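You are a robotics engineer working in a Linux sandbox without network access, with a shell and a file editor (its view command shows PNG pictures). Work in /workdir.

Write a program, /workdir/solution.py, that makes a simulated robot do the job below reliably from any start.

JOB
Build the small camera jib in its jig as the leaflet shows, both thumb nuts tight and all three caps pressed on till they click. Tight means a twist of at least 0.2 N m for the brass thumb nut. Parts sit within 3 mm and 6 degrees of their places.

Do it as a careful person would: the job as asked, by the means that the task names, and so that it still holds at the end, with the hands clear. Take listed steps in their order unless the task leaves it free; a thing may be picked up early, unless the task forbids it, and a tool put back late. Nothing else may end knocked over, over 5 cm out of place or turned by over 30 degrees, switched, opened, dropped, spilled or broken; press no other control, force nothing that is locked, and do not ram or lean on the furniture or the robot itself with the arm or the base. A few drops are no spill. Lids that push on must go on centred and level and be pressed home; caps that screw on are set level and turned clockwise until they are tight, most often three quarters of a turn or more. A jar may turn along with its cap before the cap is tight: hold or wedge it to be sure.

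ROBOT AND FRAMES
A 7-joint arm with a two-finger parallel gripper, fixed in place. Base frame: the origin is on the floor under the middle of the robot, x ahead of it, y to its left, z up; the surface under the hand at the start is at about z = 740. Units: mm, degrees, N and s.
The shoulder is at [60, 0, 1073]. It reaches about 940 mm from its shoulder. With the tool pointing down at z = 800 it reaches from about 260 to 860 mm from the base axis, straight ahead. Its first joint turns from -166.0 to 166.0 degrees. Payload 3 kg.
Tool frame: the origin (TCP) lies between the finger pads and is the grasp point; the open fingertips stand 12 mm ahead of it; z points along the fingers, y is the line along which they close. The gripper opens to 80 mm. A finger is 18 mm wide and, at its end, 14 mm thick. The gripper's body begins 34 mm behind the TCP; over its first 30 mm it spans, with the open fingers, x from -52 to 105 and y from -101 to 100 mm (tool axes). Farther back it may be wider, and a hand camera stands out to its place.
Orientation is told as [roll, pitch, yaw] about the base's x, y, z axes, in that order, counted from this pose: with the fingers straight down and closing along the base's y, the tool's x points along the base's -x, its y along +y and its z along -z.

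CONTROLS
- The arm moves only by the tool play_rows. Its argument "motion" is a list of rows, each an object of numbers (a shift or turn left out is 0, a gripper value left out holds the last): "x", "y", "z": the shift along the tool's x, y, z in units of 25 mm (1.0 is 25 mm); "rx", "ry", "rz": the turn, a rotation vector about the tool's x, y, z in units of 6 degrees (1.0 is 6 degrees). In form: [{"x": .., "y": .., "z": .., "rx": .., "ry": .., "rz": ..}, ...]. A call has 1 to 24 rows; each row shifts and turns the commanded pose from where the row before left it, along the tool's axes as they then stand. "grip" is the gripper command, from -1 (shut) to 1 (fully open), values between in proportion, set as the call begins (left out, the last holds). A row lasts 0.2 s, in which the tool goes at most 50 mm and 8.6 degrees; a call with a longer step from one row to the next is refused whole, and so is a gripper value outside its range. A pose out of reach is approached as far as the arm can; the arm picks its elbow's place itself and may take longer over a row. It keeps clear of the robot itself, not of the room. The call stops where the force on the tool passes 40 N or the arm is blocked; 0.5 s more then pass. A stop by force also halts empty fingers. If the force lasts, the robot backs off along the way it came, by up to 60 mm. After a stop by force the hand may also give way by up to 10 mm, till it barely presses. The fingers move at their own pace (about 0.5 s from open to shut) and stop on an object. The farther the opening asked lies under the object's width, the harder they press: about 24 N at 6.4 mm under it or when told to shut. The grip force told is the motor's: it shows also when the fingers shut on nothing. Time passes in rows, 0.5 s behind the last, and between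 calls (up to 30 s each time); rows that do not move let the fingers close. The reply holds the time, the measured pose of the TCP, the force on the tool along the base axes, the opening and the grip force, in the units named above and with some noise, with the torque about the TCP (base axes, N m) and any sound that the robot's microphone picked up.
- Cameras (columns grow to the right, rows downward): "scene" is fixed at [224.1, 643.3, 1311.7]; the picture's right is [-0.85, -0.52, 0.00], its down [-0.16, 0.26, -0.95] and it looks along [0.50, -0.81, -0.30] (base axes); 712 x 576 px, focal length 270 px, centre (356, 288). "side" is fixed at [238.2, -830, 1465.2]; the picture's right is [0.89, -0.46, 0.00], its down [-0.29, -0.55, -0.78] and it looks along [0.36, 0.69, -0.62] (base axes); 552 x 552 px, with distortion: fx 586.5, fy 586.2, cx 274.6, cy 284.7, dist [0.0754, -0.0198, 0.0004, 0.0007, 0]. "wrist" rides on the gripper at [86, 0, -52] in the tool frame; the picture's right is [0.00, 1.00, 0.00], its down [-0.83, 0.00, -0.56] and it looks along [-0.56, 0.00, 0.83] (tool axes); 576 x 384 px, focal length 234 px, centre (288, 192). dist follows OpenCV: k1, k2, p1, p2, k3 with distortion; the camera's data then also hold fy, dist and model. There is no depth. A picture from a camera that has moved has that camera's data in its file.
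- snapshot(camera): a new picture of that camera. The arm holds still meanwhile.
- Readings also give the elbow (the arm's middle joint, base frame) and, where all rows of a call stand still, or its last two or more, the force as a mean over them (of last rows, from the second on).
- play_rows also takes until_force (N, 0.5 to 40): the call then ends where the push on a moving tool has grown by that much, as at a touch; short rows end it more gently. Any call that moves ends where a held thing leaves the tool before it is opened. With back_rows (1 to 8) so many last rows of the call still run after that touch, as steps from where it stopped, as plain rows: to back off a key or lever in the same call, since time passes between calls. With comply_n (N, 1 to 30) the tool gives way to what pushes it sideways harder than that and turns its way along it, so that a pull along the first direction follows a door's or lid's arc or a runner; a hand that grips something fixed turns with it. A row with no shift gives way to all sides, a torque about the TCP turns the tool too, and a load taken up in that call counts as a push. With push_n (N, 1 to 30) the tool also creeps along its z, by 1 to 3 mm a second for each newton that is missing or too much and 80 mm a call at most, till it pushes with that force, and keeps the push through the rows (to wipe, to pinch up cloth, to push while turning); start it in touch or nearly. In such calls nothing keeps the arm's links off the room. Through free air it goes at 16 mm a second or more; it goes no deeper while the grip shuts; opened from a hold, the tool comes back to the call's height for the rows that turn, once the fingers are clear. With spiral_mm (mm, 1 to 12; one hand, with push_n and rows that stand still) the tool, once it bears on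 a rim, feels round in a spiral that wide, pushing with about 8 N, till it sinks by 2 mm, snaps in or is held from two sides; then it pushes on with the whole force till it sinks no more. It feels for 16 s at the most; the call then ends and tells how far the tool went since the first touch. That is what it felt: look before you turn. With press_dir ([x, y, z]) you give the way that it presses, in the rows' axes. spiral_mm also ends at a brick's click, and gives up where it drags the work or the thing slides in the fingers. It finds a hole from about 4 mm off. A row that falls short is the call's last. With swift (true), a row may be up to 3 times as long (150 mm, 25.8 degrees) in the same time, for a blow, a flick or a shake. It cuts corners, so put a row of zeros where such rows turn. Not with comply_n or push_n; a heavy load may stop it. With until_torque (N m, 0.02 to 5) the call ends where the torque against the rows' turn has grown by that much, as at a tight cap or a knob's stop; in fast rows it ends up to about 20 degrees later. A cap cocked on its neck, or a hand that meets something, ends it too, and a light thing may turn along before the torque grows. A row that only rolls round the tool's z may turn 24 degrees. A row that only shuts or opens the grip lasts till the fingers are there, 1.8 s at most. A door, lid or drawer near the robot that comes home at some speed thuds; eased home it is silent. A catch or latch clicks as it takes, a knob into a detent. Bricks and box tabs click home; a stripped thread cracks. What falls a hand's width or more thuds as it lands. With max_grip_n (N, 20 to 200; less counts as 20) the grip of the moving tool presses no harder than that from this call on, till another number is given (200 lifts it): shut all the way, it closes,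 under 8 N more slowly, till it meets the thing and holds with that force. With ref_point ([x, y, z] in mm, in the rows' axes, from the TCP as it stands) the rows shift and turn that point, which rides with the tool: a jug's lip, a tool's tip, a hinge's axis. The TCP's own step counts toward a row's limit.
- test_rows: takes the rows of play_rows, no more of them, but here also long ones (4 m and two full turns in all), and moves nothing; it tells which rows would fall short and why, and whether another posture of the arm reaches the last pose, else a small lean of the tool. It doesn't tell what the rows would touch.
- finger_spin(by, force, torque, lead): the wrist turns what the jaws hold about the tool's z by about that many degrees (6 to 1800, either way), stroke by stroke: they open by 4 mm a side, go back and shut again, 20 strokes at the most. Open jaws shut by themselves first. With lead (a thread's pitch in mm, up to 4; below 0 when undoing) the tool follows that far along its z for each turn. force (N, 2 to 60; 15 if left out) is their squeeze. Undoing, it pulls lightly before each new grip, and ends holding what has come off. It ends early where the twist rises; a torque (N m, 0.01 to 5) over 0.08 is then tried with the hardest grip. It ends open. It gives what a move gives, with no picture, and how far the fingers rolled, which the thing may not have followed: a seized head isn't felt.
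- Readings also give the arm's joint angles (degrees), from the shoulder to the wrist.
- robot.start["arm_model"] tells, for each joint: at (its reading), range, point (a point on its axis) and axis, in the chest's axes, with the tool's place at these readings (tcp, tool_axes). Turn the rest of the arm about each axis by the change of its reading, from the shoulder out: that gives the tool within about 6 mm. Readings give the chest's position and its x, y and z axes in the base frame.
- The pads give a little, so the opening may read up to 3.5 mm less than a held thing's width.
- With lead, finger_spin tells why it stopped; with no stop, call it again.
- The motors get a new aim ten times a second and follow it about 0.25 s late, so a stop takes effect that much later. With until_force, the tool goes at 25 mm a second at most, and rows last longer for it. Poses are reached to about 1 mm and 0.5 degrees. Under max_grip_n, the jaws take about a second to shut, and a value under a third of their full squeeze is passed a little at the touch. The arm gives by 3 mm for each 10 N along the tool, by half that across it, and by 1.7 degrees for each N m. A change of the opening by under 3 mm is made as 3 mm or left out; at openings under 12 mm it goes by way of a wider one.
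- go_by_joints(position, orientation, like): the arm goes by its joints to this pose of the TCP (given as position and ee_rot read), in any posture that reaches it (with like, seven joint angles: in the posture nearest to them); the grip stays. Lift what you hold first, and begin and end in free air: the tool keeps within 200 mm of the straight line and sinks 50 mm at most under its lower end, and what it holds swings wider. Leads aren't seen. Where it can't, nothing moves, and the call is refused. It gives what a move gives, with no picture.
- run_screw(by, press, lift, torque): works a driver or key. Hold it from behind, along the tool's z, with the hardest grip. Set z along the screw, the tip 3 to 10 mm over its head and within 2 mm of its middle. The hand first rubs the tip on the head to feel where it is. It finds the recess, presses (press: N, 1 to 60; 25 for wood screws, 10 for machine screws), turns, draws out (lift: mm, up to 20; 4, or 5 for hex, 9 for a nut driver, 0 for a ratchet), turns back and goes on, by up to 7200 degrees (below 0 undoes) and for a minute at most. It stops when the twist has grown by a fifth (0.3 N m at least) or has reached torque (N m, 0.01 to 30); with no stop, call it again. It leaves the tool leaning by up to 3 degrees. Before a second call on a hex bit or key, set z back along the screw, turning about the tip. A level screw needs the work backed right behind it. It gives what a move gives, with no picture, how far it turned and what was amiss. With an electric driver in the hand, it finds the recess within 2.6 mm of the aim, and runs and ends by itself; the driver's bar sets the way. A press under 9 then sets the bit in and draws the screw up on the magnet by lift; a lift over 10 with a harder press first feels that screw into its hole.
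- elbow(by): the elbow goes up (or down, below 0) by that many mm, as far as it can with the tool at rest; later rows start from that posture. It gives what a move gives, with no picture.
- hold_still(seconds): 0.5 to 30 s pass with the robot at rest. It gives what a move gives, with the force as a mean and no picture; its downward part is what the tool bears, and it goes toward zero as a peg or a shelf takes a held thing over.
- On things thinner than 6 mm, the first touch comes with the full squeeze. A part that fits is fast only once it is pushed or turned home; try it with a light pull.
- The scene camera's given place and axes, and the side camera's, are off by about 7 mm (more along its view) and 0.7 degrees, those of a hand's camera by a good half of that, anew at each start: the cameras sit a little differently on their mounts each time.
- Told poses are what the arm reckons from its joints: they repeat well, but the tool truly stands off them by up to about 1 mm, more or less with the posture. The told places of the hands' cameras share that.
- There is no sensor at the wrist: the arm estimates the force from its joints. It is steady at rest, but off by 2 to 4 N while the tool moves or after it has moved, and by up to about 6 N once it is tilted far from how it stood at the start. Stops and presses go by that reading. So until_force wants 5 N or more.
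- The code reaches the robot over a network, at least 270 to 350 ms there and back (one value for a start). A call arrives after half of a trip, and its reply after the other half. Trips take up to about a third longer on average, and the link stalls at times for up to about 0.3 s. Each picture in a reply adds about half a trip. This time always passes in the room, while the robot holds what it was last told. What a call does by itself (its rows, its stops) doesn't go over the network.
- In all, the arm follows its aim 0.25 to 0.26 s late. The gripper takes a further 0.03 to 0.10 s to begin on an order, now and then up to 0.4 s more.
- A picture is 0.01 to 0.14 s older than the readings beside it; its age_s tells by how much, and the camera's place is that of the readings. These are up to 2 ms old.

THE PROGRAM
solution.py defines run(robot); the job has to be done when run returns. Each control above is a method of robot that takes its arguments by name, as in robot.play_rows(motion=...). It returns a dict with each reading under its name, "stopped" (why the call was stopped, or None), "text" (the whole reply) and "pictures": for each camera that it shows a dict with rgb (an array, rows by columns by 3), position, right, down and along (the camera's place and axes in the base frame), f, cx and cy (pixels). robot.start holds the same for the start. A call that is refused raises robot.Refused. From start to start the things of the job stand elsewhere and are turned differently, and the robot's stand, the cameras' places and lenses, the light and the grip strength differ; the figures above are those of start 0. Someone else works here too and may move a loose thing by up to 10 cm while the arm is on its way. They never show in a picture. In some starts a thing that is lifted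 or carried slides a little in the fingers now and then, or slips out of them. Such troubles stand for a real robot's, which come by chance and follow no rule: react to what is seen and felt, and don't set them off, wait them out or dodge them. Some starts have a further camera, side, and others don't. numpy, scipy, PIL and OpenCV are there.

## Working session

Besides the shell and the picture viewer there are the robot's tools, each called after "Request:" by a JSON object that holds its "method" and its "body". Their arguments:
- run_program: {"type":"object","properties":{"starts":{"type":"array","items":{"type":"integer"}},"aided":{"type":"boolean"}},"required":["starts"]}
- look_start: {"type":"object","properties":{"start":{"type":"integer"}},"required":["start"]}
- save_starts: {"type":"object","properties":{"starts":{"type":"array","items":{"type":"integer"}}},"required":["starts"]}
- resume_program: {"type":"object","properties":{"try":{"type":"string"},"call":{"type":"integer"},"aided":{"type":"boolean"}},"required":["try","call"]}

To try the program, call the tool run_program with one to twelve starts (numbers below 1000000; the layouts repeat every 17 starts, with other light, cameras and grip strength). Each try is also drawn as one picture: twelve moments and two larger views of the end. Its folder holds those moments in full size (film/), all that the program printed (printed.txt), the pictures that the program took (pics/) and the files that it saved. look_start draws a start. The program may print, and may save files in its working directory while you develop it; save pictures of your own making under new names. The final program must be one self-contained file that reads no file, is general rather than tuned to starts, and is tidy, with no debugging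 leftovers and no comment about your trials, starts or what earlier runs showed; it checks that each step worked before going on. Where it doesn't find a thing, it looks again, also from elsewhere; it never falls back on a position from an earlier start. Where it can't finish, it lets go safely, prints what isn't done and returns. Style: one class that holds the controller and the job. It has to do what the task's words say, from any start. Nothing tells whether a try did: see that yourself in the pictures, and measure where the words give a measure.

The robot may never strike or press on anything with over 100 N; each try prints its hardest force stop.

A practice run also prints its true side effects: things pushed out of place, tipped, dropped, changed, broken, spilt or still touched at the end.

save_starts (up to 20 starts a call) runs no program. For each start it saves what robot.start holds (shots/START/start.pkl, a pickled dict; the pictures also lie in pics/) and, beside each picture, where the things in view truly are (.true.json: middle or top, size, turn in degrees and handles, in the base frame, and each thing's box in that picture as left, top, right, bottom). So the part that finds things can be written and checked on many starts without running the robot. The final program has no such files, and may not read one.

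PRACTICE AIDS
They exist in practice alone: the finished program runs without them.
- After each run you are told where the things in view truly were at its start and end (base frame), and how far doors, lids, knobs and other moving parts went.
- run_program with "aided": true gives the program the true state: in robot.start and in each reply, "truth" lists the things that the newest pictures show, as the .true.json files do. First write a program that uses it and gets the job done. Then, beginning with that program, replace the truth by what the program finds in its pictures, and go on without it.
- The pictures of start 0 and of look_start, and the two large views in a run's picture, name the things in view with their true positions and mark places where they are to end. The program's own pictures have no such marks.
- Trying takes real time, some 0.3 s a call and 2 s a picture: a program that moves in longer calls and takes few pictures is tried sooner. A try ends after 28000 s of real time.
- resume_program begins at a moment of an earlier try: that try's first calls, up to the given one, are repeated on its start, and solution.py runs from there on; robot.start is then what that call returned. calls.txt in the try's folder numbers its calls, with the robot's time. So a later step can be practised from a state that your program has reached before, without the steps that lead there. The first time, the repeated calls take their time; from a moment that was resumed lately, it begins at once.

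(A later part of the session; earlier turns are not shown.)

```bash
cd /workdir; ls; wc -l src/*.py dev/tumble.py; for s in 3 4; do echo == $s; grep -E "DROP|study|TROUBLE|BACK|FAILED|drag" runs/025_start$s/log.txt | cut -c1-200; done
```

```text
dev
pics
runs
shots
solution.py
src
start0
   57 src/a_head.py
  143 src/b_geo.py
  431 src/c_vis.py
  102 src/d_hand.py
  730 src/e_job.py
   67 src/y_dev.py
   84 dev/tumble.py
 1614 total
== 3
[38] DROP levelling bar table [596.54 -98.43 857.11] -3.68
[62]   study levelling bar [ 610.46 -102.09  749.  ] slant 90.0 up [ 1.  -0.1 -0. ] score 0.78 TRUE ([609.0, -101.0, 749.0], 90, -95.0)
[62]   drag levelling bar [-1.   0.1  0. ] -10.52 True
[78]   study levelling bar [604.03 -92.46 746.  ] slant 0.0 up [0. 0. 1.] score 0.7 TRUE ([602.0, -100.0, 746.0], 0, -95.0)
[94] BACK levelling bar [602.0, -91.0, 746.0] 0 took 127.2
[101] SETUP TROUBLE post cap the post cap is not where it was
[129] DROP mast bracket edge [ 679.3  -256.99  837.68] -0.41
[159]   study mast bracket [ 640.13 -239.31  752.5 ] slant 90.0 up [-0.95  0.3  -0.  ] score 0.82 TRUE ([625.0, -234.0, 752.0], 90, 32.0)
[169]   study mast bracket [ 639.92 -239.01  752.5 ] slant 90.0 up [-0.95  0.3   0.  ] score 0.82 TRUE ([625.0, -234.0, 752.0], 90, 32.0)
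[191]   study mast bracket [ 484.59 -241.8   747.  ] slant 0.0 up [-0.  0.  1.] score 0.76 TRUE ([483.0, -241.0, 761.0], 0, 1.0)
[206] BACK mast bracket [399.0, 231.0, 761.0] 0 took 188.3
[219] DROP thumb nut jig [735.79 -46.88 819.3 ] -47.64
[249]   study thumb nut [732.44 -28.17 766.  ] slant 0.0 up [-0.  0.  1.] score 0.84 TRUE ([731.0, -28.0, 766.0], 0, 165.0)
[259]   study thumb nut [732.31 -27.94 766.  ] slant 0.0 up [-0.  0.  1.] score 0.83 TRUE ([731.0, -28.0, 766.0], 0, 165.0)
[274] BACK thumb nut [399.0, -479.0, 748.0] 0 took 125.8
[289] DROP spacer jig [703.62 -97.91 818.55] -44.01
[319]   study spacer [ 628.17 -134.75  750.95] slant 90.0 up [-0.76 -0.65 -0.  ] score 0.72 TRUE ([627.0, -135.0, 751.0], 90, 130.0)
[329]   study spacer [ 628.22 -134.59  750.95] slant 90.0 up [-0.75 -0.66 -0.  ] score 0.77 TRUE ([627.0, -135.0, 751.0], 90, 130.0)
[329]   drag spacer [0.71 0.71 0.  ] -13.16 False
[345]   study spacer [ 626.14 -135.41  744.  ] slant 0.0 up [0. 0. 1.] score 0.78 TRUE ([624.0, -135.0, 744.0], 0, 97.0)
[362] BACK spacer [609.0, 270.0, 744.0] 0 took 159.3
[377] DROP boom jig [760.16  -9.93 853.8 ] -5.39
[407]   study boom [776.    -0.99 764.  ] slant 0.0 up [-0.  0.  1.] score 0.73 TRUE ([774.0, 0.0, 783.0], 0, 84.0)
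[417]   study boom [776.11  -0.69 764.  ] slant 0.0 up [-0.  0.  1.] score 0.74 TRUE ([774.0, 0.0, 783.0], 0, 84.0)
[435] BACK boom [542.0, -90.0, 765.0] 0 took 143.0
[449] DROP pin cap edge [ 666.27 -280.47  839.8 ] -4.42
[473]   study pin cap [ 618.91 -259.98  747.25] slant 0.0 up [-0. -0.  1.] score 0.87 TRUE ([617.0, -259.0, 747.0], 0, 179.0)
[489] BACK pin cap [519.0, 268.0, 747.0] 0 took 87.8
[502] DROP camera bracket table [ 544.61 -187.11  848.31] 7.21
[526]   study camera bracket [ 559.01 -190.37  757.93] slant 0.25 up [ 0. -0.  1.] score 0.57 TRUE ([565.0, -205.0, 775.0], 0, -63.0)
[541] BACK camera bracket [507.0, -481.0, 763.0] 0 took 93.3
[556] DROP small counterweight edge [ 673.87 -246.22  823.37] 12.71
[580]   study small counterweight [ 656.74 -241.56  755.21] slant 31.27 up [-0.52 -0.01  0.85] score 0.59 TRUE ([656.0, -241.0, 756.0], 29, -74.0)
[599]   study small counterweight [ 603.58 -372.53  746.  ] slant 0.0 up [-0.  0.  1.] score 0.72 TRUE ([602.0, -372.0, 746.0], 0, -162.0)
[614] BACK small counterweight [669.0, 229.0, 746.0] 0 took 126.4
== 4
[53] DROP camera bracket table [ 601.94 -241.37  852.8 ] 6.01
[77]   study camera bracket [ 619.32 -227.38  747.  ] slant 0.0 up [-0. -0.  1.] score 0.43 TRUE ([615.0, -244.0, 763.0], 0, -85.0)
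[86] TROUBLE the camera bracket slipped out of the fingers
[110]   study camera bracket [ 616.25 -221.97  747.  ] slant 0.0 up [-0. -0.  1.] score 0.43 TRUE ([612.0, -239.0, 763.0], 0, -84.0)
[125] BACK camera bracket [417.0, -480.0, 763.0] 0 took 178.8
[139] DROP boom edge [666.29 -80.45 850.26] -5.91
[169]   study boom [623.14 -58.33 752.5 ] slant 90.0 up [-1.    0.07  0.  ] score 0.69 TRUE ([605.0, -57.0, 752.0], 90, 86.0)
[179]   study boom [623.43 -58.54 752.5 ] slant 90.0 up [-1.    0.07  0.  ] score 0.68 TRUE ([605.0, -57.0, 752.0], 90, 86.0)
[179]   drag boom [ 1.   -0.07 -0.  ] -5.93 True
[196]   study boom [630.03 -58.35 746.  ] slant 0.0 up [-0. -0.  1.] score 0.79 TRUE ([631.0, -58.0, 765.0], 0, 86.0)
[199]   drag boom [0.26 0.97 0.  ] -5.66 False
[214]   study boom [639.73 -30.63 746.  ] slant 0.0 up [-0.  0.  1.] score 0.71 TRUE ([640.0, -31.0, 765.0], 0, 86.0)
[217]   drag boom [0. 1. 0.] -2.86 False
[232]   study boom [641.66  -3.28 746.  ] slant 0.0 up [-0.  0.  1.] score 0.73 TRUE ([642.0, -3.0, 765.0], 0, 86.0)
[239]   drag boom [-0. -1.  0.] -0.52 False
[254]   study boom [643.61 -32.17 746.  ] slant 0.0 up [-0. -0.  1.] score 0.74 TRUE ([644.0, -32.0, 765.0], 0, 86.0)
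[257]   drag boom [-0.26 -0.97  0.  ] -3.39 False
[273]   study boom [639.04 -60.34 746.  ] slant 0.0 up [-0. -0.  1.] score 0.73 TRUE ([639.0, -61.0, 765.0], 0, 85.0)
[276]   drag boom [0. 1. 0.] -5.77 False
[283] TROUBLE the boom cannot be gripped
[307]   study boom [639.22 -30.39 746.  ] slant 0.0 up [-0.  0.  1.] score 0.73 TRUE ([640.0, -30.0, 765.0], 0, 86.0)
[310]   drag boom [0. 1. 0.] -2.83 False
[326]   study boom [639.45  -2.35 746.  ] slant 0.0 up [-0.  0.  1.] score 0.74 TRUE ([640.0, -2.0, 765.0], 0, 86.0)
[329]   drag boom [-0. -1.  0.] -0.41 False
[344]   study boom [640.25 -31.97 746.  ] slant 0.0 up [-0.  0.  1.] score 0.73 TRUE ([641.0, -32.0, 765.0], 0, 86.0)
[347]   drag boom [0. 1. 0.] -2.98 False
[362]   study boom [640.86  -1.95 746.  ] slant 0.0 up [0. 0. 1.] score 0.7 TRUE ([641.0, -2.0, 765.0], 0, 86.0)
[365]   drag boom [-0. -1.  0.] -0.37 False
[381]   study boom [642.   -30.32 746.  ] slant 0.0 up [-0.  0.  1.] score 0.72 TRUE ([642.0, -30.0, 765.0], 0, 86.0)
[384]   drag boom [-0.26 -0.97  0.  ] -3.23 False
[400]   study boom [637.03 -60.37 746.  ] slant 0.0 up [-0. -0.  1.] score 0.74 TRUE ([637.0, -61.0, 765.0], 0, 86.0)
[403]   drag boom [0. 1. 0.] -5.78 False
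[410] TROUBLE the boom cannot be gripped
[410] FAILED boom
[420] SETUP TROUBLE post cap the post cap slipped out of the fingers
[448] DROP thumb nut jig [ 748.31 -199.2   827.38] -11.92
[478]   study thumb nut [ 690.06 -189.15  766.  ] slant 180.0 up [ 0.  0. -1.] score 0.66 TRUE ([691.0, -189.0, 766.0], 180, -63.0)
[488]   study thumb nut [ 689.97 -189.17  766.  ] slant 180.0 up [ 0.  0. -1.] score 0.62 TRUE ([691.0, -189.0, 766.0], 180, -63.0)
[502]   study thumb nut [ 736.22 -121.13  748.  ] slant 0.0 up [0. 0. 1.] score 0.0 TRUE ([748.0, -235.0, 766.0], 180, -66.0)
[502] TROUBLE the thumb nut is not where it was
[532]   study thumb nut [ 747.78 -234.8   766.  ] slant 180.0 up [ 0.  0. -1.] score 0.67 TRUE ([748.0, -235.0, 766.0], 180, -66.0)
[542]   study thumb nut [ 747.79 -234.98  766.  ] slant 180.0 up [ 0.  0. -1.] score 0.66 TRUE ([748.0, -235.0, 766.0], 180, -66.0)
[565]   study thumb nut [ 485.1  -315.6   752.66] slant 90.0 up [ 0.03 -1.   -0.  ] score 0.67 TRUE ([486.0, -316.0, 753.0], 90, -178.0)
[587]   study thumb nut [ 478.01 -311.01  748.  ] slant 0.0 up [ 0. -0.  1.] score 0.82 TRUE ([479.0, -312.0, 748.0], 0, -167.0)
[604] BACK thumb nut [401.0, 230.0, 748.0] 0 took 365.5
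[607]   drag levelling bar [-1.  0.  0.] -6.73 False
[628] DROP levelling bar table [ 529.6  -134.52  847.46] -2.11
[652]   study levelling bar [ 552.44 -141.67  749.  ] slant 90.0 up [ 0.95 -0.32 -0.  ] score 0.67 TRUE ([553.0, -142.0, 749.0], 90, 71.0)
[652]   drag levelling bar [-0.95  0.32  0.  ] -16.04 True
[669]   study levelling bar [ 544.59 -139.59  746.  ] slant 0.0 up [-0. -0.  1.] score 0.7 TRUE ([545.0, -140.0, 746.0], 0, 73.0)
[684] BACK levelling bar [500.0, -250.0, 746.0] 0 took 125.0
[699] DROP mast bracket jig [709.58 -61.71 835.49] -2.56
[729]   study mast bracket [686.03 -52.18 765.  ] slant 0.0 up [0. 0. 1.] score 0.67 TRUE ([687.0, -52.0, 779.0], 0, -7.0)
[739]   study mast bracket [686.14 -52.37 765.  ] slant 0.0 up [0. 0. 1.] score 0.67 TRUE ([687.0, -52.0, 779.0], 0, -7.0)
[754] BACK mast bracket [490.0, 270.0, 761.0] 0 took 131.2
[768] DROP spacer edge [ 665.35 -276.74  817.25] -26.61
[792]   study spacer [ 591.55 -364.45  744.  ] slant 0.0 up [-0. -0.  1.] score 0.74 TRUE ([593.0, -365.0, 744.0], 0, -85.0)
[809] BACK spacer [670.0, 271.0, 744.0] 0 took 86.9
[823] DROP pin cap edge [ 665.82 -267.57  836.16] -44.23
[847]   study pin cap [ 520.85 -118.25  750.  ] slant 90.0 up [ 1.   -0.04 -0.  ] score 0.83 TRUE ([522.0, -118.0, 750.0], 90, -93.0)
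[866]   study pin cap [575.64  57.95 747.25] slant 0.0 up [ 0. -0.  1.] score 0.87 TRUE ([576.0, 58.0, 747.0], 0, -99.0)
[881] BACK pin cap [521.0, -482.0, 747.0] 0 took 128.8
[896] DROP small counterweight table [566.21  -4.34 839.49] -15.13
[920]   study small counterweight [566.25   0.72 746.  ] slant 0.0 up [ 0. -0.  1.] score 0.69 TRUE ([566.0, 1.0, 746.0], 0, 176.0)
[937] BACK small counterweight [581.0, 268.0, 746.0] 0 took 84.6
```

```bash
cd /workdir; cat src/e_job.py
```

```text
# ---------------------------------------------------------------- the job

PITCH = 1.25
NUT_TRAVEL = 7.0


class Trouble(Exception):
    """A step did not go as planned."""


class JibBuilder:
    """Moves the arm, keeps a map of the bench and works through the leaflet's steps."""

    def __init__(self, robot):
        self.robot = robot
        self.reading = robot.start
        self.mount = np.eye(4)
        self.table = None
        self.jig = None
        self.fixed = []
        self.loose = []
        self.held = None
        self.in_hand = None
        self.held_width = None
        self.doubtful = set()
        self.clicked = False

    # ------------------------------------------------------------ moving

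    @property
    def tool(self):
        rotation = Rotation.from_euler("xyz", self.reading["ee_rot"], degrees=True).as_matrix()
        return frame(self.reading["position"], rotation @ np.diag([-1.0, 1.0, -1.0]))

    @property
    def opening(self):
        return self.reading["grip_width"]

    def play(self, rows, **options):
        """Plays the rows; tells why they were stopped, if they were."""
        try:
            self.reading = self.robot.play_rows(motion=rows, **options)
        except self.robot.Refused as refusal:
            raise Trouble(f"a move was refused ({refusal})") from refusal
        DEV.reply(self, options)  #dev
        self.clicked |= "snap" in str(self.reading.get("heard"))
        if self.held and "left the tool" in str(self.reading["stopped"]):
            thing, self.held = self.held, None
            self.loose.remove(thing)
            raise Trouble(f"the {thing.name} slipped out of the fingers")
        if self.held and self.opening < self.held_width - 5:
            self.held_width, self.in_hand = self.opening, flat(0, 0, 30) @ self.in_hand
            raise Trouble(f"the {self.held.name} hangs by a thinner place")
        return self.reading["stopped"]

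    def follow(self, poses, **options):
        """Goes through the poses, one a row."""
        for first in range(0, len(poses), 24):
            part = poses[first:first + 24]
            if self.play([row(a, b) for a, b in zip([self.tool] + part, part)], **options):
                break
        return self.reading["stopped"]

    def move(self, goal, step=20.0, **options):
        return self.follow(between(self.tool, goal, step, 7.0), **options)

    def rise(self, by, step=20.0, **options):
        return self.move(lifted(self.tool, by), step, **options)

    def settle(self, goal):
        """Takes out what is left of the error after a move."""
        for _ in range(2):
            miss = inverse(self.tool) @ goal
            if np.linalg.norm(miss[:3, 3]) < 0.8 and Rotation.from_matrix(miss[:3, :3]).magnitude() < np.radians(0.3):
                return
            self.move(goal)

    def set_jaws(self, opening):
        return self.play([{"x": 0.0}], grip=float(np.clip(opening / 40 - 1, -1, 1)))

    def shut(self):
        """Shuts the fingers. The jolt as they meet a part may halt them; then they are shut again, a little higher."""
        if self.set_jaws(0):
            self.rise(0.8)
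            self.set_jaws(0)

    def push(self, force, rows=8, **options):
        """Presses straight down with the force."""
        return self.play([{"x": 0.0}] * rows, push_n=force, press_dir=(-self.tool[2, :3]).tolist(), **options)

    def roll(self, angle, step, sink=0.0):
        """Turns the hand about its own axis, clockwise as seen from above."""
        count = int(np.ceil(abs(angle) / step))
        return self.play([{"rz": angle / count / 6, "z": sink / count / 25}] * count)

    def others(self, thing):
        return [other for other in self.fixed + self.loose if other is not thing and other is not self.held]

    def obstacles(self, but=None):
        return cloud(self.others(but))

    def is_clear(self, tool, points):
        if self.held and gap(KIT[self.held.name].solids, tool @ self.in_hand, points) < 7:
            return False
        return in_span(tool, -4) and room(tool, self.opening, points) > 7

    def route(self, goal):
        """The lowest clear way to the goal: up, across and down."""
        start, points = self.tool, self.obstacles()
        under = start[2, 3] - (start @ self.in_hand)[2, 3] if self.held else 15
        level = max(start[2, 3], goal[2, 3], TABLE + 58 + under)
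        for rise, pull in sorted(itertools.product((0, 15, 30, 50, 80, 120), (0, 50, 100, 170)), key=sum):
            ends = [lifted(pose, level + rise - pose[2, 3]) for pose in (start, goal)]
            inward = [frame(-pull * turn("z", bearing(pose[:3, 3]))[:, 0]) @ pose for pose in ends]
            way = [ends[0], *(inward if pull else []), ends[1]]
            if all(self.is_clear(pose, points) for a, b in zip(way, way[1:]) for pose in between(a, b, 20, 8)):
                return way + [goal]
        raise Trouble("there is no clear way")

    def travel(self, goal):
        """Goes to the goal; with a part in hand it makes sure of that before it comes down."""
        way = self.route(goal)
        for leg in (way[:-1], way[-1:]) if self.held else (way,):
            poses, last = [], self.tool
            for corner in leg:
                if not np.allclose(corner, last, atol=0.01):
                    poses += between(last, corner, 40.0 if apart(last, corner) > 1 else 25.0, 7.5) + [corner]
                last = corner
            DEV.drop(self, poses)  #dev
            if poses and self.follow(poses[:-1]):
                raise Trouble(f"the arm was stopped on its way ({self.reading['stopped']})")
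        if np.linalg.norm(self.tool[:3, 3] - goal[:3, 3]) > 6:
            raise Trouble("the arm fell short")

    # ------------------------------------------------------------ looking

    def look(self):
        reply = self.robot.snapshot(camera="wrist")
        DEV.snap(self, reply)  #dev
        return make_view(reply["pictures"]["wrist"], self.tool, self.opening, self.mount)

    def look_from(self, pose):
        self.travel(pose)
        return self.look()

    def look_at(self, point, distance, yaw):
        """A view of the point from the pose, as near to yaw and upright as may be, that is free and in reach."""
        points = self.obstacles()
        choices = itertools.product(range(-180, 180, 15), (0, -12, 12, -24, 24), (1.0, 1.25, 1.6))
        for off, lean, scale in sorted(choices, key=lambda c: abs(c[0]) + 2 * abs(c[1]) + 150 * c[2]):
            pose = hand((0, 0, 0), yaw + off, lean)
            pose[:3, 3] = point - carry(pose, CAMERA + scale * distance * SIGHT)
            if pose[2, 3] > TABLE + 75 and in_reach(pose, 5) and room(pose, 80, points) > 15:
                return self.look_from(pose)
        raise Trouble("there is no place to look from")

    def survey(self, shift=0.0):
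        """Pictures of the whole bench."""
        fan = [(25, 480, 950, -20), (-8, 480, 950, -20), (-42, 480, 950, -20),
               (-36, 690, 930, -5), (-10, 640, 930, -12), (16, 690, 930, -5)]
        self.set_jaws(80)
        return [self.look_from(hand((*(SHOULDER + turn("z", angle + shift) @ (out, 0, 0))[:2], height), angle + shift, lean))
                for angle, out, height, lean in fan]

    def find_jig(self):
        """Finds the jig and the leaflet, and learns from the jig how the camera sits. Gives the views."""
        for shift in (0, 15, -15):
            views = self.survey(shift)
            self.table = table_hue(views)
            for rough in search("jig", views, self.table, (650, -100, TABLE), 400, []):
                sides = [(-50, 160, 90, 0), (-50, 160, 0, 0), (-50, 160, -90, 0), (-70, 150, 0, -22), (-30, 180, 0, 22)]
                about = [self.look_from(hand(carry(rough.pose, (x, 0, z)), heading(rough.pose) + yaw, lean))
                         for x, z, yaw, lean in sides]
                result = calibrate(about + [views[4]], rough)
                if result.used >= 4:
                    self.mount, self.jig = result.mount, Record(name="jig", pose=result.pose)
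                    for view in views + about:
                        view.pose = view.told @ self.mount
                    behind = carry(self.jig.pose, (150, 30, 0))
                    yaws = heading(self.jig.pose) + np.array([-45, 45])
                    self.fixed = [self.jig] + search("leaflet", views + about, self.table, behind, 250, [self.jig], tuple(yaws))
                    DEV.log("jig", [(t.name, t.pose[:3, 3], heading(t.pose)) for t in self.fixed])  #dev
                    return views + about
        raise Trouble("the jig was not found")

    def missing(self, name):
        return KIT[name].count - sum(thing.name == name for thing in self.fixed + self.loose)

    def map_parts(self, views):
        """Finds all parts that are not mounted yet. One that does not show this time stays on the map as it was."""
        before, self.loose = self.loose, []
        for name in list(KIT)[1:]:
            if self.missing(name):
                found = find(name, views, self.table, (660, -130, TABLE), 520, self.others(None), self.missing(name))
                kept = [old for old in before if old.name == name and all(apart(old.pose, new.pose) > 20 for new in found)]
                self.loose += (found + kept)[:self.missing(name)]
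        DEV.things(self.loose)  #dev

    def study(self, thing):
        """Measures from four sides how a part lies that may have tumbled. Tells whether it was made out."""
        shape = KIT[thing.name]
        middle = carry(thing.pose, (0, 0, shape.height / 2))
        self.set_jaws(80)
        views = [self.look_at(middle, 150 + 0.55 * shape.half[0], bearing(middle) + off) for off in (-80, 0, 80, 160)]
        found = find_fallen(thing, views, self.table, self.jig, self.others(thing))
        DEV.study(self, thing, found)  #dev
        if found.score > 0.43:
            thing.pose = found.pose
        return found.score > 0.43

    def search_fallen(self, name, views):
        """Looks for a part that has tumbled, or has come to lie on the jig or on another part."""
        top = lifted(self.jig.pose, KIT["jig"].height)
        views = views + [self.look_at(carry(top, (0, y, 0)), 230, off) for y, off in ((-140, -40), (0, 0), (140, 40))]
        roughs = [rough for height in (6, 20, 46)
                  for rough in search(name, views, self.table, (660, -130, TABLE + height), 520, self.others(None), most=2)]
        DEV.things(roughs)  #dev
        tried = []
        for rough in sorted(roughs, key=lambda rough: -rough.score):
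            if self.missing(name) and len(tried) < 3 and all(apart(rough.pose, other) > 25 for other in tried):
                tried.append(rough.pose)
                if self.study(rough):
                    self.loose.append(rough)

    def locate(self, name):
        """The nearest loose part of that name; if none is on the map, it is looked for from other places."""
        for shift in (8, -8, 16, None):
            things = [thing for thing in self.loose if thing.name == name]
            if things:
                return min(things, key=lambda thing: (slant(thing.pose) > 1, apart(thing.pose, self.tool)))
            if shift is not None:
                views = self.survey(shift)
                self.map_parts(views)
                if self.missing(name):
                    self.search_fallen(name, views)
        raise Trouble(f"no {name} was found")

    def inspect(self, thing):
        """Measures a loose part from close by, and follows it if it has been moved."""
        shape = KIT[thing.name]
        place = thing.pose[:3, 3].copy()
        yaw = bearing(place)
        if shape.half[0] > 100:
            yaw += wrap(2 * (heading(thing.pose) + 90 - yaw)) / 2
        distance = 150 + 0.45 * shape.half[0]
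        self.set_jaws(80)
        for far, radius, off in ((distance, 12, 0), (distance + 130, 125, 0), (distance, 30, 50)):
            view = self.look_at(place + (0, 0, shape.height / 2), far, yaw + off)
            for found in find(thing.name, [view], self.table, place, radius, self.others(thing)):
                DEV.log("  seen", thing.name, found.pose[:3, 3], heading(found.pose), found.score, "was", place)  #dev
                thing.pose = found.pose
                if far > distance and apart(found.pose, frame(place)) > 5:
                    self.inspect(thing)
                return
        self.loose.remove(thing)
        raise Trouble(f"the {thing.name} is not where it was")

    # ------------------------------------------------------------ gripping

    def best_hold(self, thing, target, leans, worst=12):
        """The best way to take the part and to let go of it at target, or None."""
        shape, points, plans = KIT[thing.name], self.obstacles(but=thing), []

        def best(pose, hold, offs, lean, spares):
            own, options = cloud([Record(name=thing.name, pose=pose)]), []
            for off in offs:
                tool = holding(pose, hold, heading(pose) + off, lean)
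                for spare in spares if in_reach(tool) and in_reach(lifted(tool, 60), -3) else ():
                    free = min(room(tool, hold.width + spare, points), room(tool, hold.width + spare, own) + (spare > 5) * 4)
                    if free > 1.5:
                        cost = abs(wrist_yaw(tool) - bearing(tool[:3, 3])) / 15 + 1.5 * max(0, 7 - free) + (16 - spare) / 3
                        options.append(Record(cost=cost, tool=tool, opening=hold.width + spare))
                    if free > 7:
                        break
            return min(options, key=lambda option: option.cost, default=None)

        for hold, lean in itertools.product(GRIPS[thing.name], leans):
            cost = hold.cost + abs(lean) / 2
            if hold.cost > worst or any(plan.cost < cost + 6 for plan in plans):
                continue
            offs = range(0, 360, 15) if hold.any_yaw else (0, 180)
            for some in [offs] if shape.round else [[off] for off in offs]:
                take = best(thing.pose, hold, some, lean, (16, 10, 6))
                for early in (0, 4, 8, 12) if thing.name == "levelling bar" else (0,):
                    put = take and best(lifted(target, early), hold, some, lean, (8,))
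                    if put:
                        plans.append(Record(cost=cost + take.cost + put.cost + early / 2, hold=hold, lean=lean,
                                            take=take, put=put, early=early))
        return min(plans, key=lambda plan: plan.cost, default=None)

    def pick(self, thing, plan):
        """Grips the part as planned. Tells whether it is in the fingers."""
        DEV.log("  pick", thing.name, plan.hold.x, plan.hold.tips, "lean", plan.lean, "yaw", wrist_yaw(plan.take.tool), "open", plan.take.opening, "early", getattr(plan, "early", None), "left", getattr(plan, "left", None), "cost", plan.cost)  #dev
        goal, own = plan.take.tool, cloud([thing])
        top = own[np.linalg.norm(own - goal[:3, 3], axis=1) < 80, 2].max()
< truncated lines 298-433 >
...p(shape.solids, frame(far * way) @ thing.pose, self.obstacles(but=thing)) > 3 for far in (0, 12, 24)):
                return self.drag(thing, way, over_rim=True)
        plan = self.righting_hold(thing)
        return self.stand_up(thing, plan) if plan else self.drag_free(thing)

    def take(self, thing, target):
        """Picks the part up so that it can be set on target, first shifting it if it lies badly. Gives the plan."""
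        for attempt in range(6):
            if attempt > 1 or thing.name in self.doubtful:
                if not self.study(thing) and slant(thing.pose) > 0.5:
                    self.loose.remove(thing)
                    raise Trouble(f"the {thing.name} is not where it was")
            if slant(thing.pose) > 0.5:
                self.doubtful.add(thing.name)
                self.set_right(thing)
                continue
            self.inspect(thing)
            plan = self.best_hold(thing, target, (0,) if thing.name == "thumb nut" else (0, 3, 6, 12))
            if plan:
                if self.pick(thing, plan):
                    return plan
                continue
            spot = self.free_spot(thing, heading(target))
            plan = self.best_hold(thing, spot, (0, 6, 12, 18, 24, -18, -24, -30, -36, -42, -48), worst=99)
            if not plan:
                self.drag_free(thing)
            elif self.pick(thing, plan):
                self.set_down(spot)
        raise Trouble(f"the {thing.name} cannot be gripped")

    # ------------------------------------------------------------ mounting

    def lower(self, goal, early):
        """Lowers the held part over its pins or into its pocket. Tells whether it went all the way."""
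        for feel in (False, True, False):
            if feel and not early:
                self.push(10, spiral_mm=4)
                DEV.log("  spiral", self.reading["text"].split("chest axes")[1][70:330].replace("\n", " "))  #dev
            else:
                self.rise(goal[2, 3] + (early or -3) - self.tool[2, 3], 4, until_force=12)
            DEV.log("  down", self.tool[:3, 3] - goal[:3, 3])  #dev
            if self.tool[2, 3] - goal[2, 3] < early + 1.5:
                return True
        return False

    def start_cap(self, goal):
        """Presses the held cap on until it clicks. Tells whether it is on its pin at least."""
        self.move(lifted(goal, 5), 3)
        for force in (10, 16, 22):
            if not self.clicked:
                self.push(force, **({"spiral_mm": 4} if self.tool[2, 3] - goal[2, 3] > 7 else {"comply_n": 3}))
                DEV.log("  pressed", force, self.tool[:3, 3] - goal[:3, 3])  #dev
        self.push(3)
        return self.clicked or self.tool[2, 3] - goal[2, 3] < 5

    def start_nut(self, goal):
        """Sets the held nut on its pin and gives it a first part of a turn. Tells whether it stands low enough."""
        self.rise(goal[2, 3] + 3 - self.tool[2, 3], 3, until_force=8)
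        DEV.log("  down", self.tool[:3, 3] - goal[:3, 3])  #dev
        self.roll(np.clip(wrist_yaw(self.tool) - self.free_yaws(self.tool[:3, 3])[0], 1, 70), 8, sink=2)
        DEV.log("  started", self.tool[:3, 3] - goal[:3, 3])  #dev
        return self.tool[2, 3] - goal[2, 3] < NUT_TRAVEL + 3

    def put_on(self, step, wary):
        """Takes a part to its place and leaves it there. If wary, one that seems to have slid is not even tried."""
        thing = self.locate(step.name)
        plan = self.take(thing, step.target)
        target = flat(*step.target[:3, 3], wrist_yaw(plan.put.tool)) if KIT[step.name].round else step.target
        clear = step.top - target[2, 3] + 9
        for _ in range(2):
            self.travel(lifted(target, clear) @ inverse(self.in_hand))
            view = self.look()
            if wary and self.has_slid(view):
                raise Trouble(f"the {step.name} has slid in the fingers")
            near = self.others(thing) + [Record(name=thing.name, pose=self.tool @ self.in_hand)]
            local = fit(view, step.anchors, target, (1, 1, 0.1, 0, 0, 0.1), (2, 2, 0, 0, 0, 0), near, 60)
            DEV.log("  local", local.change, local.share)  #dev
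            goal = (target @ nudge(0.7 * local.change) if local.share > 0.6 else target) @ inverse(self.in_hand)
            self.settle(lifted(goal, clear))
            if "cap" in step.name:
                on = self.start_cap(goal)
            else:
                on = self.start_nut(goal) if step.name == "thumb nut" else self.lower(goal, plan.early)
            if on:
                felt = (goal + self.tool)[:2, 3] / 2 + (goal[:3, :3] @ self.in_hand[:3, 3])[:2]
                step.target = flat(*felt, target[2, 3], heading(target))
                self.loose.remove(thing)
                self.release(plan.put.opening)
                return
            self.rise(goal[2, 3] + clear - self.tool[2, 3], 5)
        raise Trouble(f"the {step.name} does not go on")

    def free_yaws(self, centre):
        """The lowest and the highest yaw through which the half open hand can roll about the point."""
        points, ends = self.obstacles(), []
        for side in (-1, 1):
            yaws = side * np.arange(0, 91, 6)
            free = [in_reach(hand(centre, yaw)) and room(hand(centre, yaw), 36, points) > 3 for yaw in yaws[1:]]
            ends.append(float(yaws[(free + [False]).index(False)]))
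        return ends

    def stroke(self, centre, low, high):
        """Grips the nut about centre and turns it from the high yaw to the low one. Gives where its axis was felt."""
        start = hand(centre, high)
        self.move(start)
        self.settle(start)
        self.shut()
        if abs(self.opening - 2 * KIT["thumb nut"].half[0]) > 4:
            raise Trouble("the thumb nut is not on its pin")
        across = self.tool[:3, 1] * (1, 1, 0)
        felt = centre + 0.5 * across * (across @ (self.tool[:3, 3] - centre))
        self.roll(high - low, 12, sink=1.5)
        self.set_jaws(36)
        return felt

    def touch_top(self, top, yaw, opening):
        """Sets the fingertips lightly on a nut or cap whose top should be at the point. Tells how much higher it is."""
        above = hand(top + (0, 0, 22), yaw)
        self.rise(max(above[2, 3] - self.tool[2, 3], 0))
        if abs(self.opening - opening) > 2:
            self.set_jaws(opening)
        self.move(above)
        self.settle(above)
        self.push(7, rows=10)
        return self.tool[2, 3] - 12 - top[2]

    def run_down(self, seat, low, high):
        """Turns the nut until it sinks no more and the pads slip on it. Gives the middle of its top."""
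        centre, height = seat + (0, 0, 18.5), NUT_TRAVEL
        self.play([{"x": 0.0}], max_grip_n=34)
        for _ in range(5):
            self.set_jaws(36)
            self.travel(hand(centre + (0, 0, 25), high))
            for _ in range(int(np.ceil(max(height + 0.6, 0.8) / PITCH * 360 / (high - low)))):
                centre = self.stroke(centre, low, high)
            top = np.r_[centre[:2], seat[2] + KIT["thumb nut"].height]
            last, height = height, self.touch_top(top, low, 0)
            self.rise(10)
            DEV.log("  nut", height, centre, low, high)  #dev
            if height < 2 and last - height < 0.4:
                self.play([{"x": 0.0}], max_grip_n=200)
                return top
        raise Trouble("the thumb nut does not run down")

    def tighten(self, seat):
        """Screws the nut down, then turns it on with the fingertips pressed on its top: they bite where a weak grip slips."""
        low, high = self.free_yaws(seat + (0, 0, 18.5))
        if high - low < 30:
            raise Trouble("there is no room to turn the thumb nut")
        top = self.run_down(seat, low, high)
        for _ in range(8):
            self.touch_top(top, high - 5, 10.5)
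            self.push(30, comply_n=3)
            self.roll(high - low - 10, 8, sink=3.5)
            DEV.log("  rub", round(high - 5 - wrist_yaw(self.tool)), self.reading["ft_force"][2], self.reading["torque"][2])  #dev
            self.push(2)
        self.rise(30)

    def press_cap(self, step):
        """Presses a cap that has not clicked yet home with the shut fingertips."""
        top = carry(step.target, (0, 0, KIT[step.name].height))
        yaw = wrist_yaw(self.fingertips_on(top, None))
        self.travel(hand(top + (0, 0, 40), yaw))
        self.touch_top(top, yaw, 0)
        for force in (20, 30):
            if not self.clicked:
                self.push(force, comply_n=3)
        height = self.tool[2, 3] - 12 - top[2]
        DEV.log("  cap top", height, self.clicked)  #dev
        self.push(2)
        self.rise(30)
        if not self.clicked and abs(height) > 1:
            raise Trouble(f"the {step.name} does not click")

    def seen_in_place(self, step, rises=(0,)):
        """The part as it is seen at its place, or one of the rises over it, from either of two sides; else None."""
        place = step.target[:3, 3]
        self.set_jaws(80)
        for off in (0, 60):
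            view = self.look_at(place + (0, 0, 8), 150 + 0.45 * KIT[step.name].half[0], bearing(place) + off)
            for model in [Record(name=step.name, pose=lifted(step.target, rise)) for rise in rises]:
                seen = fit(view, [model], model.pose, (2, 2, 0.1, 0.1, 0.1, 1), (3, 3, 0, 0, 0, 0), self.others(None))
                DEV.log("  check", step.name, seen.change, seen.share)  #dev
                coloured = "bracket" not in step.name or colour_share(view, model, self.table) > 0.4
                if coloured and seen.share > 0.6 and np.linalg.norm(seen.change[:2]) < 2.5:
                    pose = seen.motion @ model.pose
                    return Record(name=step.name, pose=flat(*pose[:2, 3], place[2], heading(pose)))
        return None

    def let_go(self):
        """Puts a held part back where it was taken, and lifts the hand clear."""
        if self.held:
            self.set_down(self.held.pose)
        else:
            self.release(min(self.opening + 12, 80))

    def is_left_there(self, step, placed):
        """After a mishap: maps the bench anew and tells whether the step's part is at its place by now."""
        self.let_go()
        views = self.survey()
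        self.map_parts(views)
        if not self.missing(step.name):
            return False
        if self.seen_in_place(step, (0, 3.5, NUT_TRAVEL) if step.name == "thumb nut" or "cap" in step.name else (0,)):
            return True
        self.search_fallen(step.name, views)
        return placed and self.missing(step.name) > 0 and step.name != "thumb nut"

    def do_step(self, step):
        """Mounts one part, and tries again after a mishap."""
        placed = False
        for attempt in range(7):
            try:
                placed = doubted = attempt > 0 and self.is_left_there(step, placed)
                if not placed:
                    self.clicked = False
                    self.put_on(step, wary=attempt < 2)
                    placed = True
                if step.name == "thumb nut":
                    self.tighten(step.target[:3, 3])
                if "cap" in step.name and not self.clicked:
                    self.press_cap(step)
                part = self.seen_in_place(step)
                if not part and not doubted:
                    raise Trouble("it is not seen at its place")
                self.fixed.append(part or Record(name=step.name, pose=step.target))
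                return
            except Trouble as trouble:
                print(f"Trying the {step.name} again: {trouble}.")
                self.doubtful.add(step.name)
                DEV.log("TROUBLE", trouble)  #dev
        raise Trouble(f"the {step.name} could not be mounted")

    def mounted(self, name):
        return next(thing for thing in self.fixed if thing.name == name)

    def find_post(self, boom):
        """The top of the boom's post, measured anew: the boom's play on its pins shows most at that end."""
        top = (-185, 0, 49.5)
        post = frame(carry(boom.pose, top) - (0, 0, 30))
        for off in (0, 60):
            view = self.look_at(post[:3, 3], 140, bearing(post[:3, 3]) + off)
            seen = fit(view, [boom], post, (3, 3, 0.1, 0, 0, 0.3), (4, 4, 0, 0, 0, 0), self.others(boom), 40)
            DEV.log("  post", seen.change, seen.share)  #dev
            if seen.share > 0.6:
                boom.pose = seen.motion @ boom.pose
                break
        return carry(boom.pose, top)

    def steps(self):
        """The leaflet's steps: the part, its place, what that place is on, and the height of the pins or rim there."""
        def step(name, target, anchors, top):
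            return Record(name=name, target=target, anchors=anchors, top=top)

        jig = self.jig.pose
        yield step("mast bracket", jig @ flat(-1.5, 55, POCKET), [self.jig], TABLE + 18)
        yield step("camera bracket", jig @ flat(6.5, -185, POCKET), [self.jig], TABLE + 18)
        brackets = [self.mounted("mast bracket"), self.mounted("camera bracket")]
        pins = [[carry(bracket.pose, (solid[1], 0, solid[4])) for solid in KIT[bracket.name].solids[2:]] for bracket in brackets]
        for bracket, pair in zip(brackets, pins):
            for pin in pair[::-1]:
                yield step("spacer", flat(*pin[:2], TABLE + 26), [bracket], pin[2])
        for name, a, b in zip(("boom", "levelling bar"), *pins):
            holes = [mark[1] for mark in KIT[name].marks]
            pose = flat(*(a + b)[:2] / 2, TABLE + 34, np.degrees(np.arctan2(*(b - a)[1::-1]))) @ flat(-np.mean(holes), 0, 0)
            yield step(name, pose, brackets, b[2])
        for name, bracket, pair in zip(("thumb nut", "pin cap"), brackets, pins):
            for pin in pair[::-1]:
                yield step(name, flat(*pin[:2], TABLE + 46), [bracket], pin[2])
        boom = self.mounted("boom")
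        post = self.find_post(boom)
        for name, height in (("large counterweight", 46), ("small counterweight", 60), ("post cap", 72)):
            yield step(name, flat(*post[:2], TABLE + height), [boom], post[2])

    def give_up(self, trouble):
        """Lets go safely and tells what is left to do."""
        try:
            self.let_go()
        except Trouble as further:
            print(f"The hand could not be cleared: {further}.")
        self.loose = []
        left = [f"{self.missing(name)} x {name}" for name in list(KIT)[1:] if self.missing(name)]
        print(f"Stopped, since {trouble}. Not mounted: {', '.join(left)}.")

    def build(self):
        try:
            self.map_parts(self.find_jig())
            for step in self.steps():
                DEV.log("STEP", step.name, "t", self.reading["time_s"])  #dev
                self.do_step(step)
            self.rise(50)
            print("The jib is built.")
        except Trouble as trouble:
            self.give_up(trouble)


def run(robot):
    JibBuilder(robot).build()
```

```bash
cd /workdir; sed -n 292,440p src/e_job.py
```

```text
    def pick(self, thing, plan):
        """Grips the part as planned. Tells whether it is in the fingers."""
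        DEV.log("  pick", thing.name, plan.hold.x, plan.hold.tips, "lean", plan.lean, "yaw", wrist_yaw(plan.take.tool), "open", plan.take.opening, "early", getattr(plan, "early", None), "left", getattr(plan, "left", None), "cost", plan.cost)  #dev
        goal, own = plan.take.tool, cloud([thing])
        top = own[np.linalg.norm(own - goal[:3, 3], axis=1) < 80, 2].max()
        above = lifted(goal, max(top + 17 - goal[2, 3], 25))
        self.travel(above)
        self.set_jaws(plan.take.opening)
        self.settle(above)
        still = fit(self.look(), [thing], thing.pose, (2, 2, 0, 0, 0, 1), (3, 3, 0, 0, 0, 0), self.others(thing), 80)
        DEV.log("  still", still.change, still.share)  #dev
        if still.share < 0.4 or np.linalg.norm(still.change[:2]) > 3:
            return False
        if not self.move(goal, 5, until_force=10):
            self.shut()
            if self.opening > 4 if slant(thing.pose) > 0.5 else -4 < self.opening - plan.hold.width < 2:
                pose = flat(*thing.pose[:3, 3], wrist_yaw(goal)) if KIT[thing.name].round else thing.pose
                # The pads centre the part and turn it square to themselves.
                self.held, self.held_width, self.in_hand = thing, self.opening, inverse(goal) @ pose
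                self.in_hand[[0, 2], 3] = (inverse(self.tool) @ pose)[[0, 2], 3]
                return True
            self.set_jaws(plan.take.opening)
        self.move(above)
        return False

    def has_slid(self, view):
        """Whether the held part shows clearly elsewhere in the fingers than it was taken."""
        thing = Record(name=self.held.name, pose=self.tool @ self.in_hand)
        taken = fit(view, [thing], self.tool, (1, 0.3, 0.3, 0.3, 0.5, 0.3), (1, 0, 0, 0, 0, 0), focus=60)
        free = fit(view, [thing], self.tool, (4, 0.3, 4, 0.3, 10, 0.3), (8, 0, 8, 0, 20, 0), focus=60)
        ends = carry(thing.pose, np.vstack(HULLS[thing.name]))
        shift = np.linalg.norm(carry(free.motion, ends) - ends, axis=1).max()
        DEV.log("  hold", taken.change, taken.share, "wide", free.change, free.share, "shift", shift)  #dev
        return shift > 4 and free.share > max(taken.share + 0.25, 0.6)

    def release(self, opening):
        self.held = None
        self.set_jaws(opening)
        self.rise(40)

    def set_down(self, spot):
        """Puts the held part on the table."""
        thing = self.held
        if KIT[thing.name].round:
            spot = flat(*spot[:3, 3], heading(self.tool @ self.in_hand) + bearing(spot[:3, 3]) - bearing(self.tool[:3, 3]))
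        self.travel(lifted(spot, 20) @ inverse(self.in_hand))
        self.rise(-55, 4, until_force=7)
        thing.pose = spot
        self.release(self.opening + 14)

    def free_spot(self, thing, yaw):
        """A place on the table, between the robot and the jig, with room about it."""
        points = self.obstacles(but=thing)
        spots = [flat(*carry(self.jig.pose, (x, y, 0)), yaw) for x in range(-270, -140, 20) for y in range(-260, 261, 20)]
        return max(spots, key=lambda spot: min(gap(KIT[thing.name].solids, spot, points), 60) - apart(spot, thing.pose) / 25)

    def fingertips_on(self, point, but):
        """The best pose for pressing on the point with the shut fingers."""
        points, options = self.obstacles(but), []
        for lean, off in itertools.product((0, 4, 8, 14), range(-90, 91, 15)):
            tool = holding(frame(point), grip(0, 0, 0), bearing(point) + off, lean)
            if in_reach(tool):
                options.append((min(room(tool, 0, points), 6) - abs(off) / 100 - lean / 4, tool))
        if not options:
            raise Trouble("the place is out of reach")
        return max(options, key=lambda option: option[0])[1]

    def drag(self, thing, way, over_rim=False):
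        """Draws a part along with the fingertips on its top. With only their edge on its leading rim, it tips over."""
        middle = carry(thing.pose, (0, 0, KIT[thing.name].height / 2))
        body = carry(thing.pose, SKINS[thing.name][0])
        top = np.r_[middle[:2], body[np.linalg.norm(body - middle, axis=1) < 30, 2].max()]
        tool = self.fingertips_on(top + 2 * way, thing)
        if over_rim:
            tool = frame(way * (np.abs(way @ tool[:3, :2]) @ (9, 14))) @ tool
        DEV.log("  drag", thing.name, way, wrist_yaw(tool), over_rim)  #dev
        self.travel(lifted(tool, 30))
        self.set_jaws(0)
        self.settle(lifted(tool, 10))
        self.move(lifted(tool, -4), 5, until_force=6)
        self.move(frame((18 if over_rim else 30) * way) @ self.tool, 3, push_n=12)
        self.rise(40)
        thing.pose = frame((12 if over_rim else 25) * way) @ thing.pose

    def drag_free(self, thing):
        """Draws a part that lies too close to something else away from it."""
        solids, points = KIT[thing.name].solids, self.obstacles(but=thing)
        ways = [turn("z", angle)[:, 0] for angle in range(0, 360, 15)]
        self.drag(thing, max(ways, key=lambda way: sum(gap(solids, frame(far * way) @ thing.pose, points) for far in (10, 20, 30))))

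    def righting_hold(self, thing):
        """The best way to grip a tilted part so that leaning the hand over rights it, as far as that goes; or None."""
        points, own, plans = self.obstacles(but=thing), cloud([thing]), []
        along, across, up = thing.pose[:3, :3].T
        for hold in GRIPS[thing.name]:
            if hold.any_yaw:
                yaws = np.degrees(np.arctan2(up[1], up[0])) + np.arange(0, 360, 180 if abs(up[2]) < 0.9 else 30)
            else:
                yaws = heading(thing.pose) + np.array([0, 180])
            point = carry(thing.pose, (hold.x, hold.y, hold.tips + (10 if hold.width < 10 else 3)))
            for yaw, lean, aside, rise in itertools.product(yaws, range(-48, 25, 12), (0, -4, 4), (3, 6, 9)):
                ahead = turn("z", yaw)[:, 0]
                swing = np.arctan2(up @ ahead, up[2]) if hold.any_yaw else -np.arctan(along[2] / (along @ ahead))
                last = np.clip(lean + np.degrees(swing), -52, 26)
                left = np.degrees(np.arccos(np.clip((hand(point, yaw, last) @ inverse(hand(point, yaw, lean)))[2, :3] @ up, -1, 1)))
                cost = hold.cost / 2 + left / 2 + (abs(lean) + abs(last)) / 10 + abs(aside) + rise
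                take = Record(tool=hand(point + aside * ahead + (0, 0, rise), yaw, lean), opening=hold.width + 16)
                plans.append(Record(cost=cost, hold=hold, lean=last, take=take, left=left))
        for plan in sorted(plans, key=lambda plan: plan.cost):
            tool, opening = plan.take.tool, plan.take.opening
            tips = min(carry(tool, corners(box))[:, 2].min() for box in finger_boxes(opening)) - TABLE
            if tips > 1.5 and in_reach(tool) and in_reach(lifted(tool, 60), -3):
                if room(tool, opening, points) > 1.5 and room(tool, opening, own) > 1.5:
                    return plan
        return None

    def stand_up(self, thing, plan):
        """Takes a tilted part to a free place and leaves it there upright, or on its side if it lay upside down."""
        if not self.pick(thing, plan):
            return
        self.in_hand, points, options = inverse(self.tool) @ thing.pose, self.obstacles(), []
        boxes = HAND_BOXES + finger_boxes(self.opening + 16)
        outline = np.vstack([carry(self.in_hand, np.vstack(HULLS[thing.name]))] + [corners(box) for box in boxes])
        for x, y, yaw in itertools.product(range(-270, -140, 30), range(-270, 271, 30), (0, 90, -90)):
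            tool = hand(carry(self.jig.pose, (x, y, 0)), yaw, plan.lean)
            tool = lifted(tool, TABLE + 1.5 - carry(tool, outline)[:, 2].min())
            if in_reach(tool) and in_reach(lifted(tool, 80)):
                free = min(gap([("box", *box) for box in boxes], tool, points) + 15,
                           gap(KIT[thing.name].solids, tool @ self.in_hand, points), 60)
                options.append((free - apart(tool, self.tool) / 25, tool))
        tool = max(options, key=lambda option: option[0])[1]
        self.travel(lifted(tool, 20))
        self.move(tool, 4, until_force=7)
        thing.pose = self.tool @ self.in_hand
        self.release(self.opening + 16)

    def set_right(self, thing):
        """Does one thing towards getting a tilted part to stand upright on the table."""
        shape, way = KIT[thing.name], -thing.pose[:3, 2] * (1, 1, 0)
        if shape.half[0] > 100 and slant(thing.pose) > 80 and thing.pose[2, 3] < TABLE + 15:
            if all(gap(shape.solids, frame(far * way) @ thing.pose, self.obstacles(but=thing)) > 3 for far in (0, 12, 24)):
                return self.drag(thing, way, over_rim=True)
        plan = self.righting_hold(thing)
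        return self.stand_up(thing, plan) if plan else self.drag_free(thing)

    def take(self, thing, target):
        """Picks the part up so that it can be set on target, first shifting it if it lies badly. Gives the plan."""
        for attempt in range(6):
```

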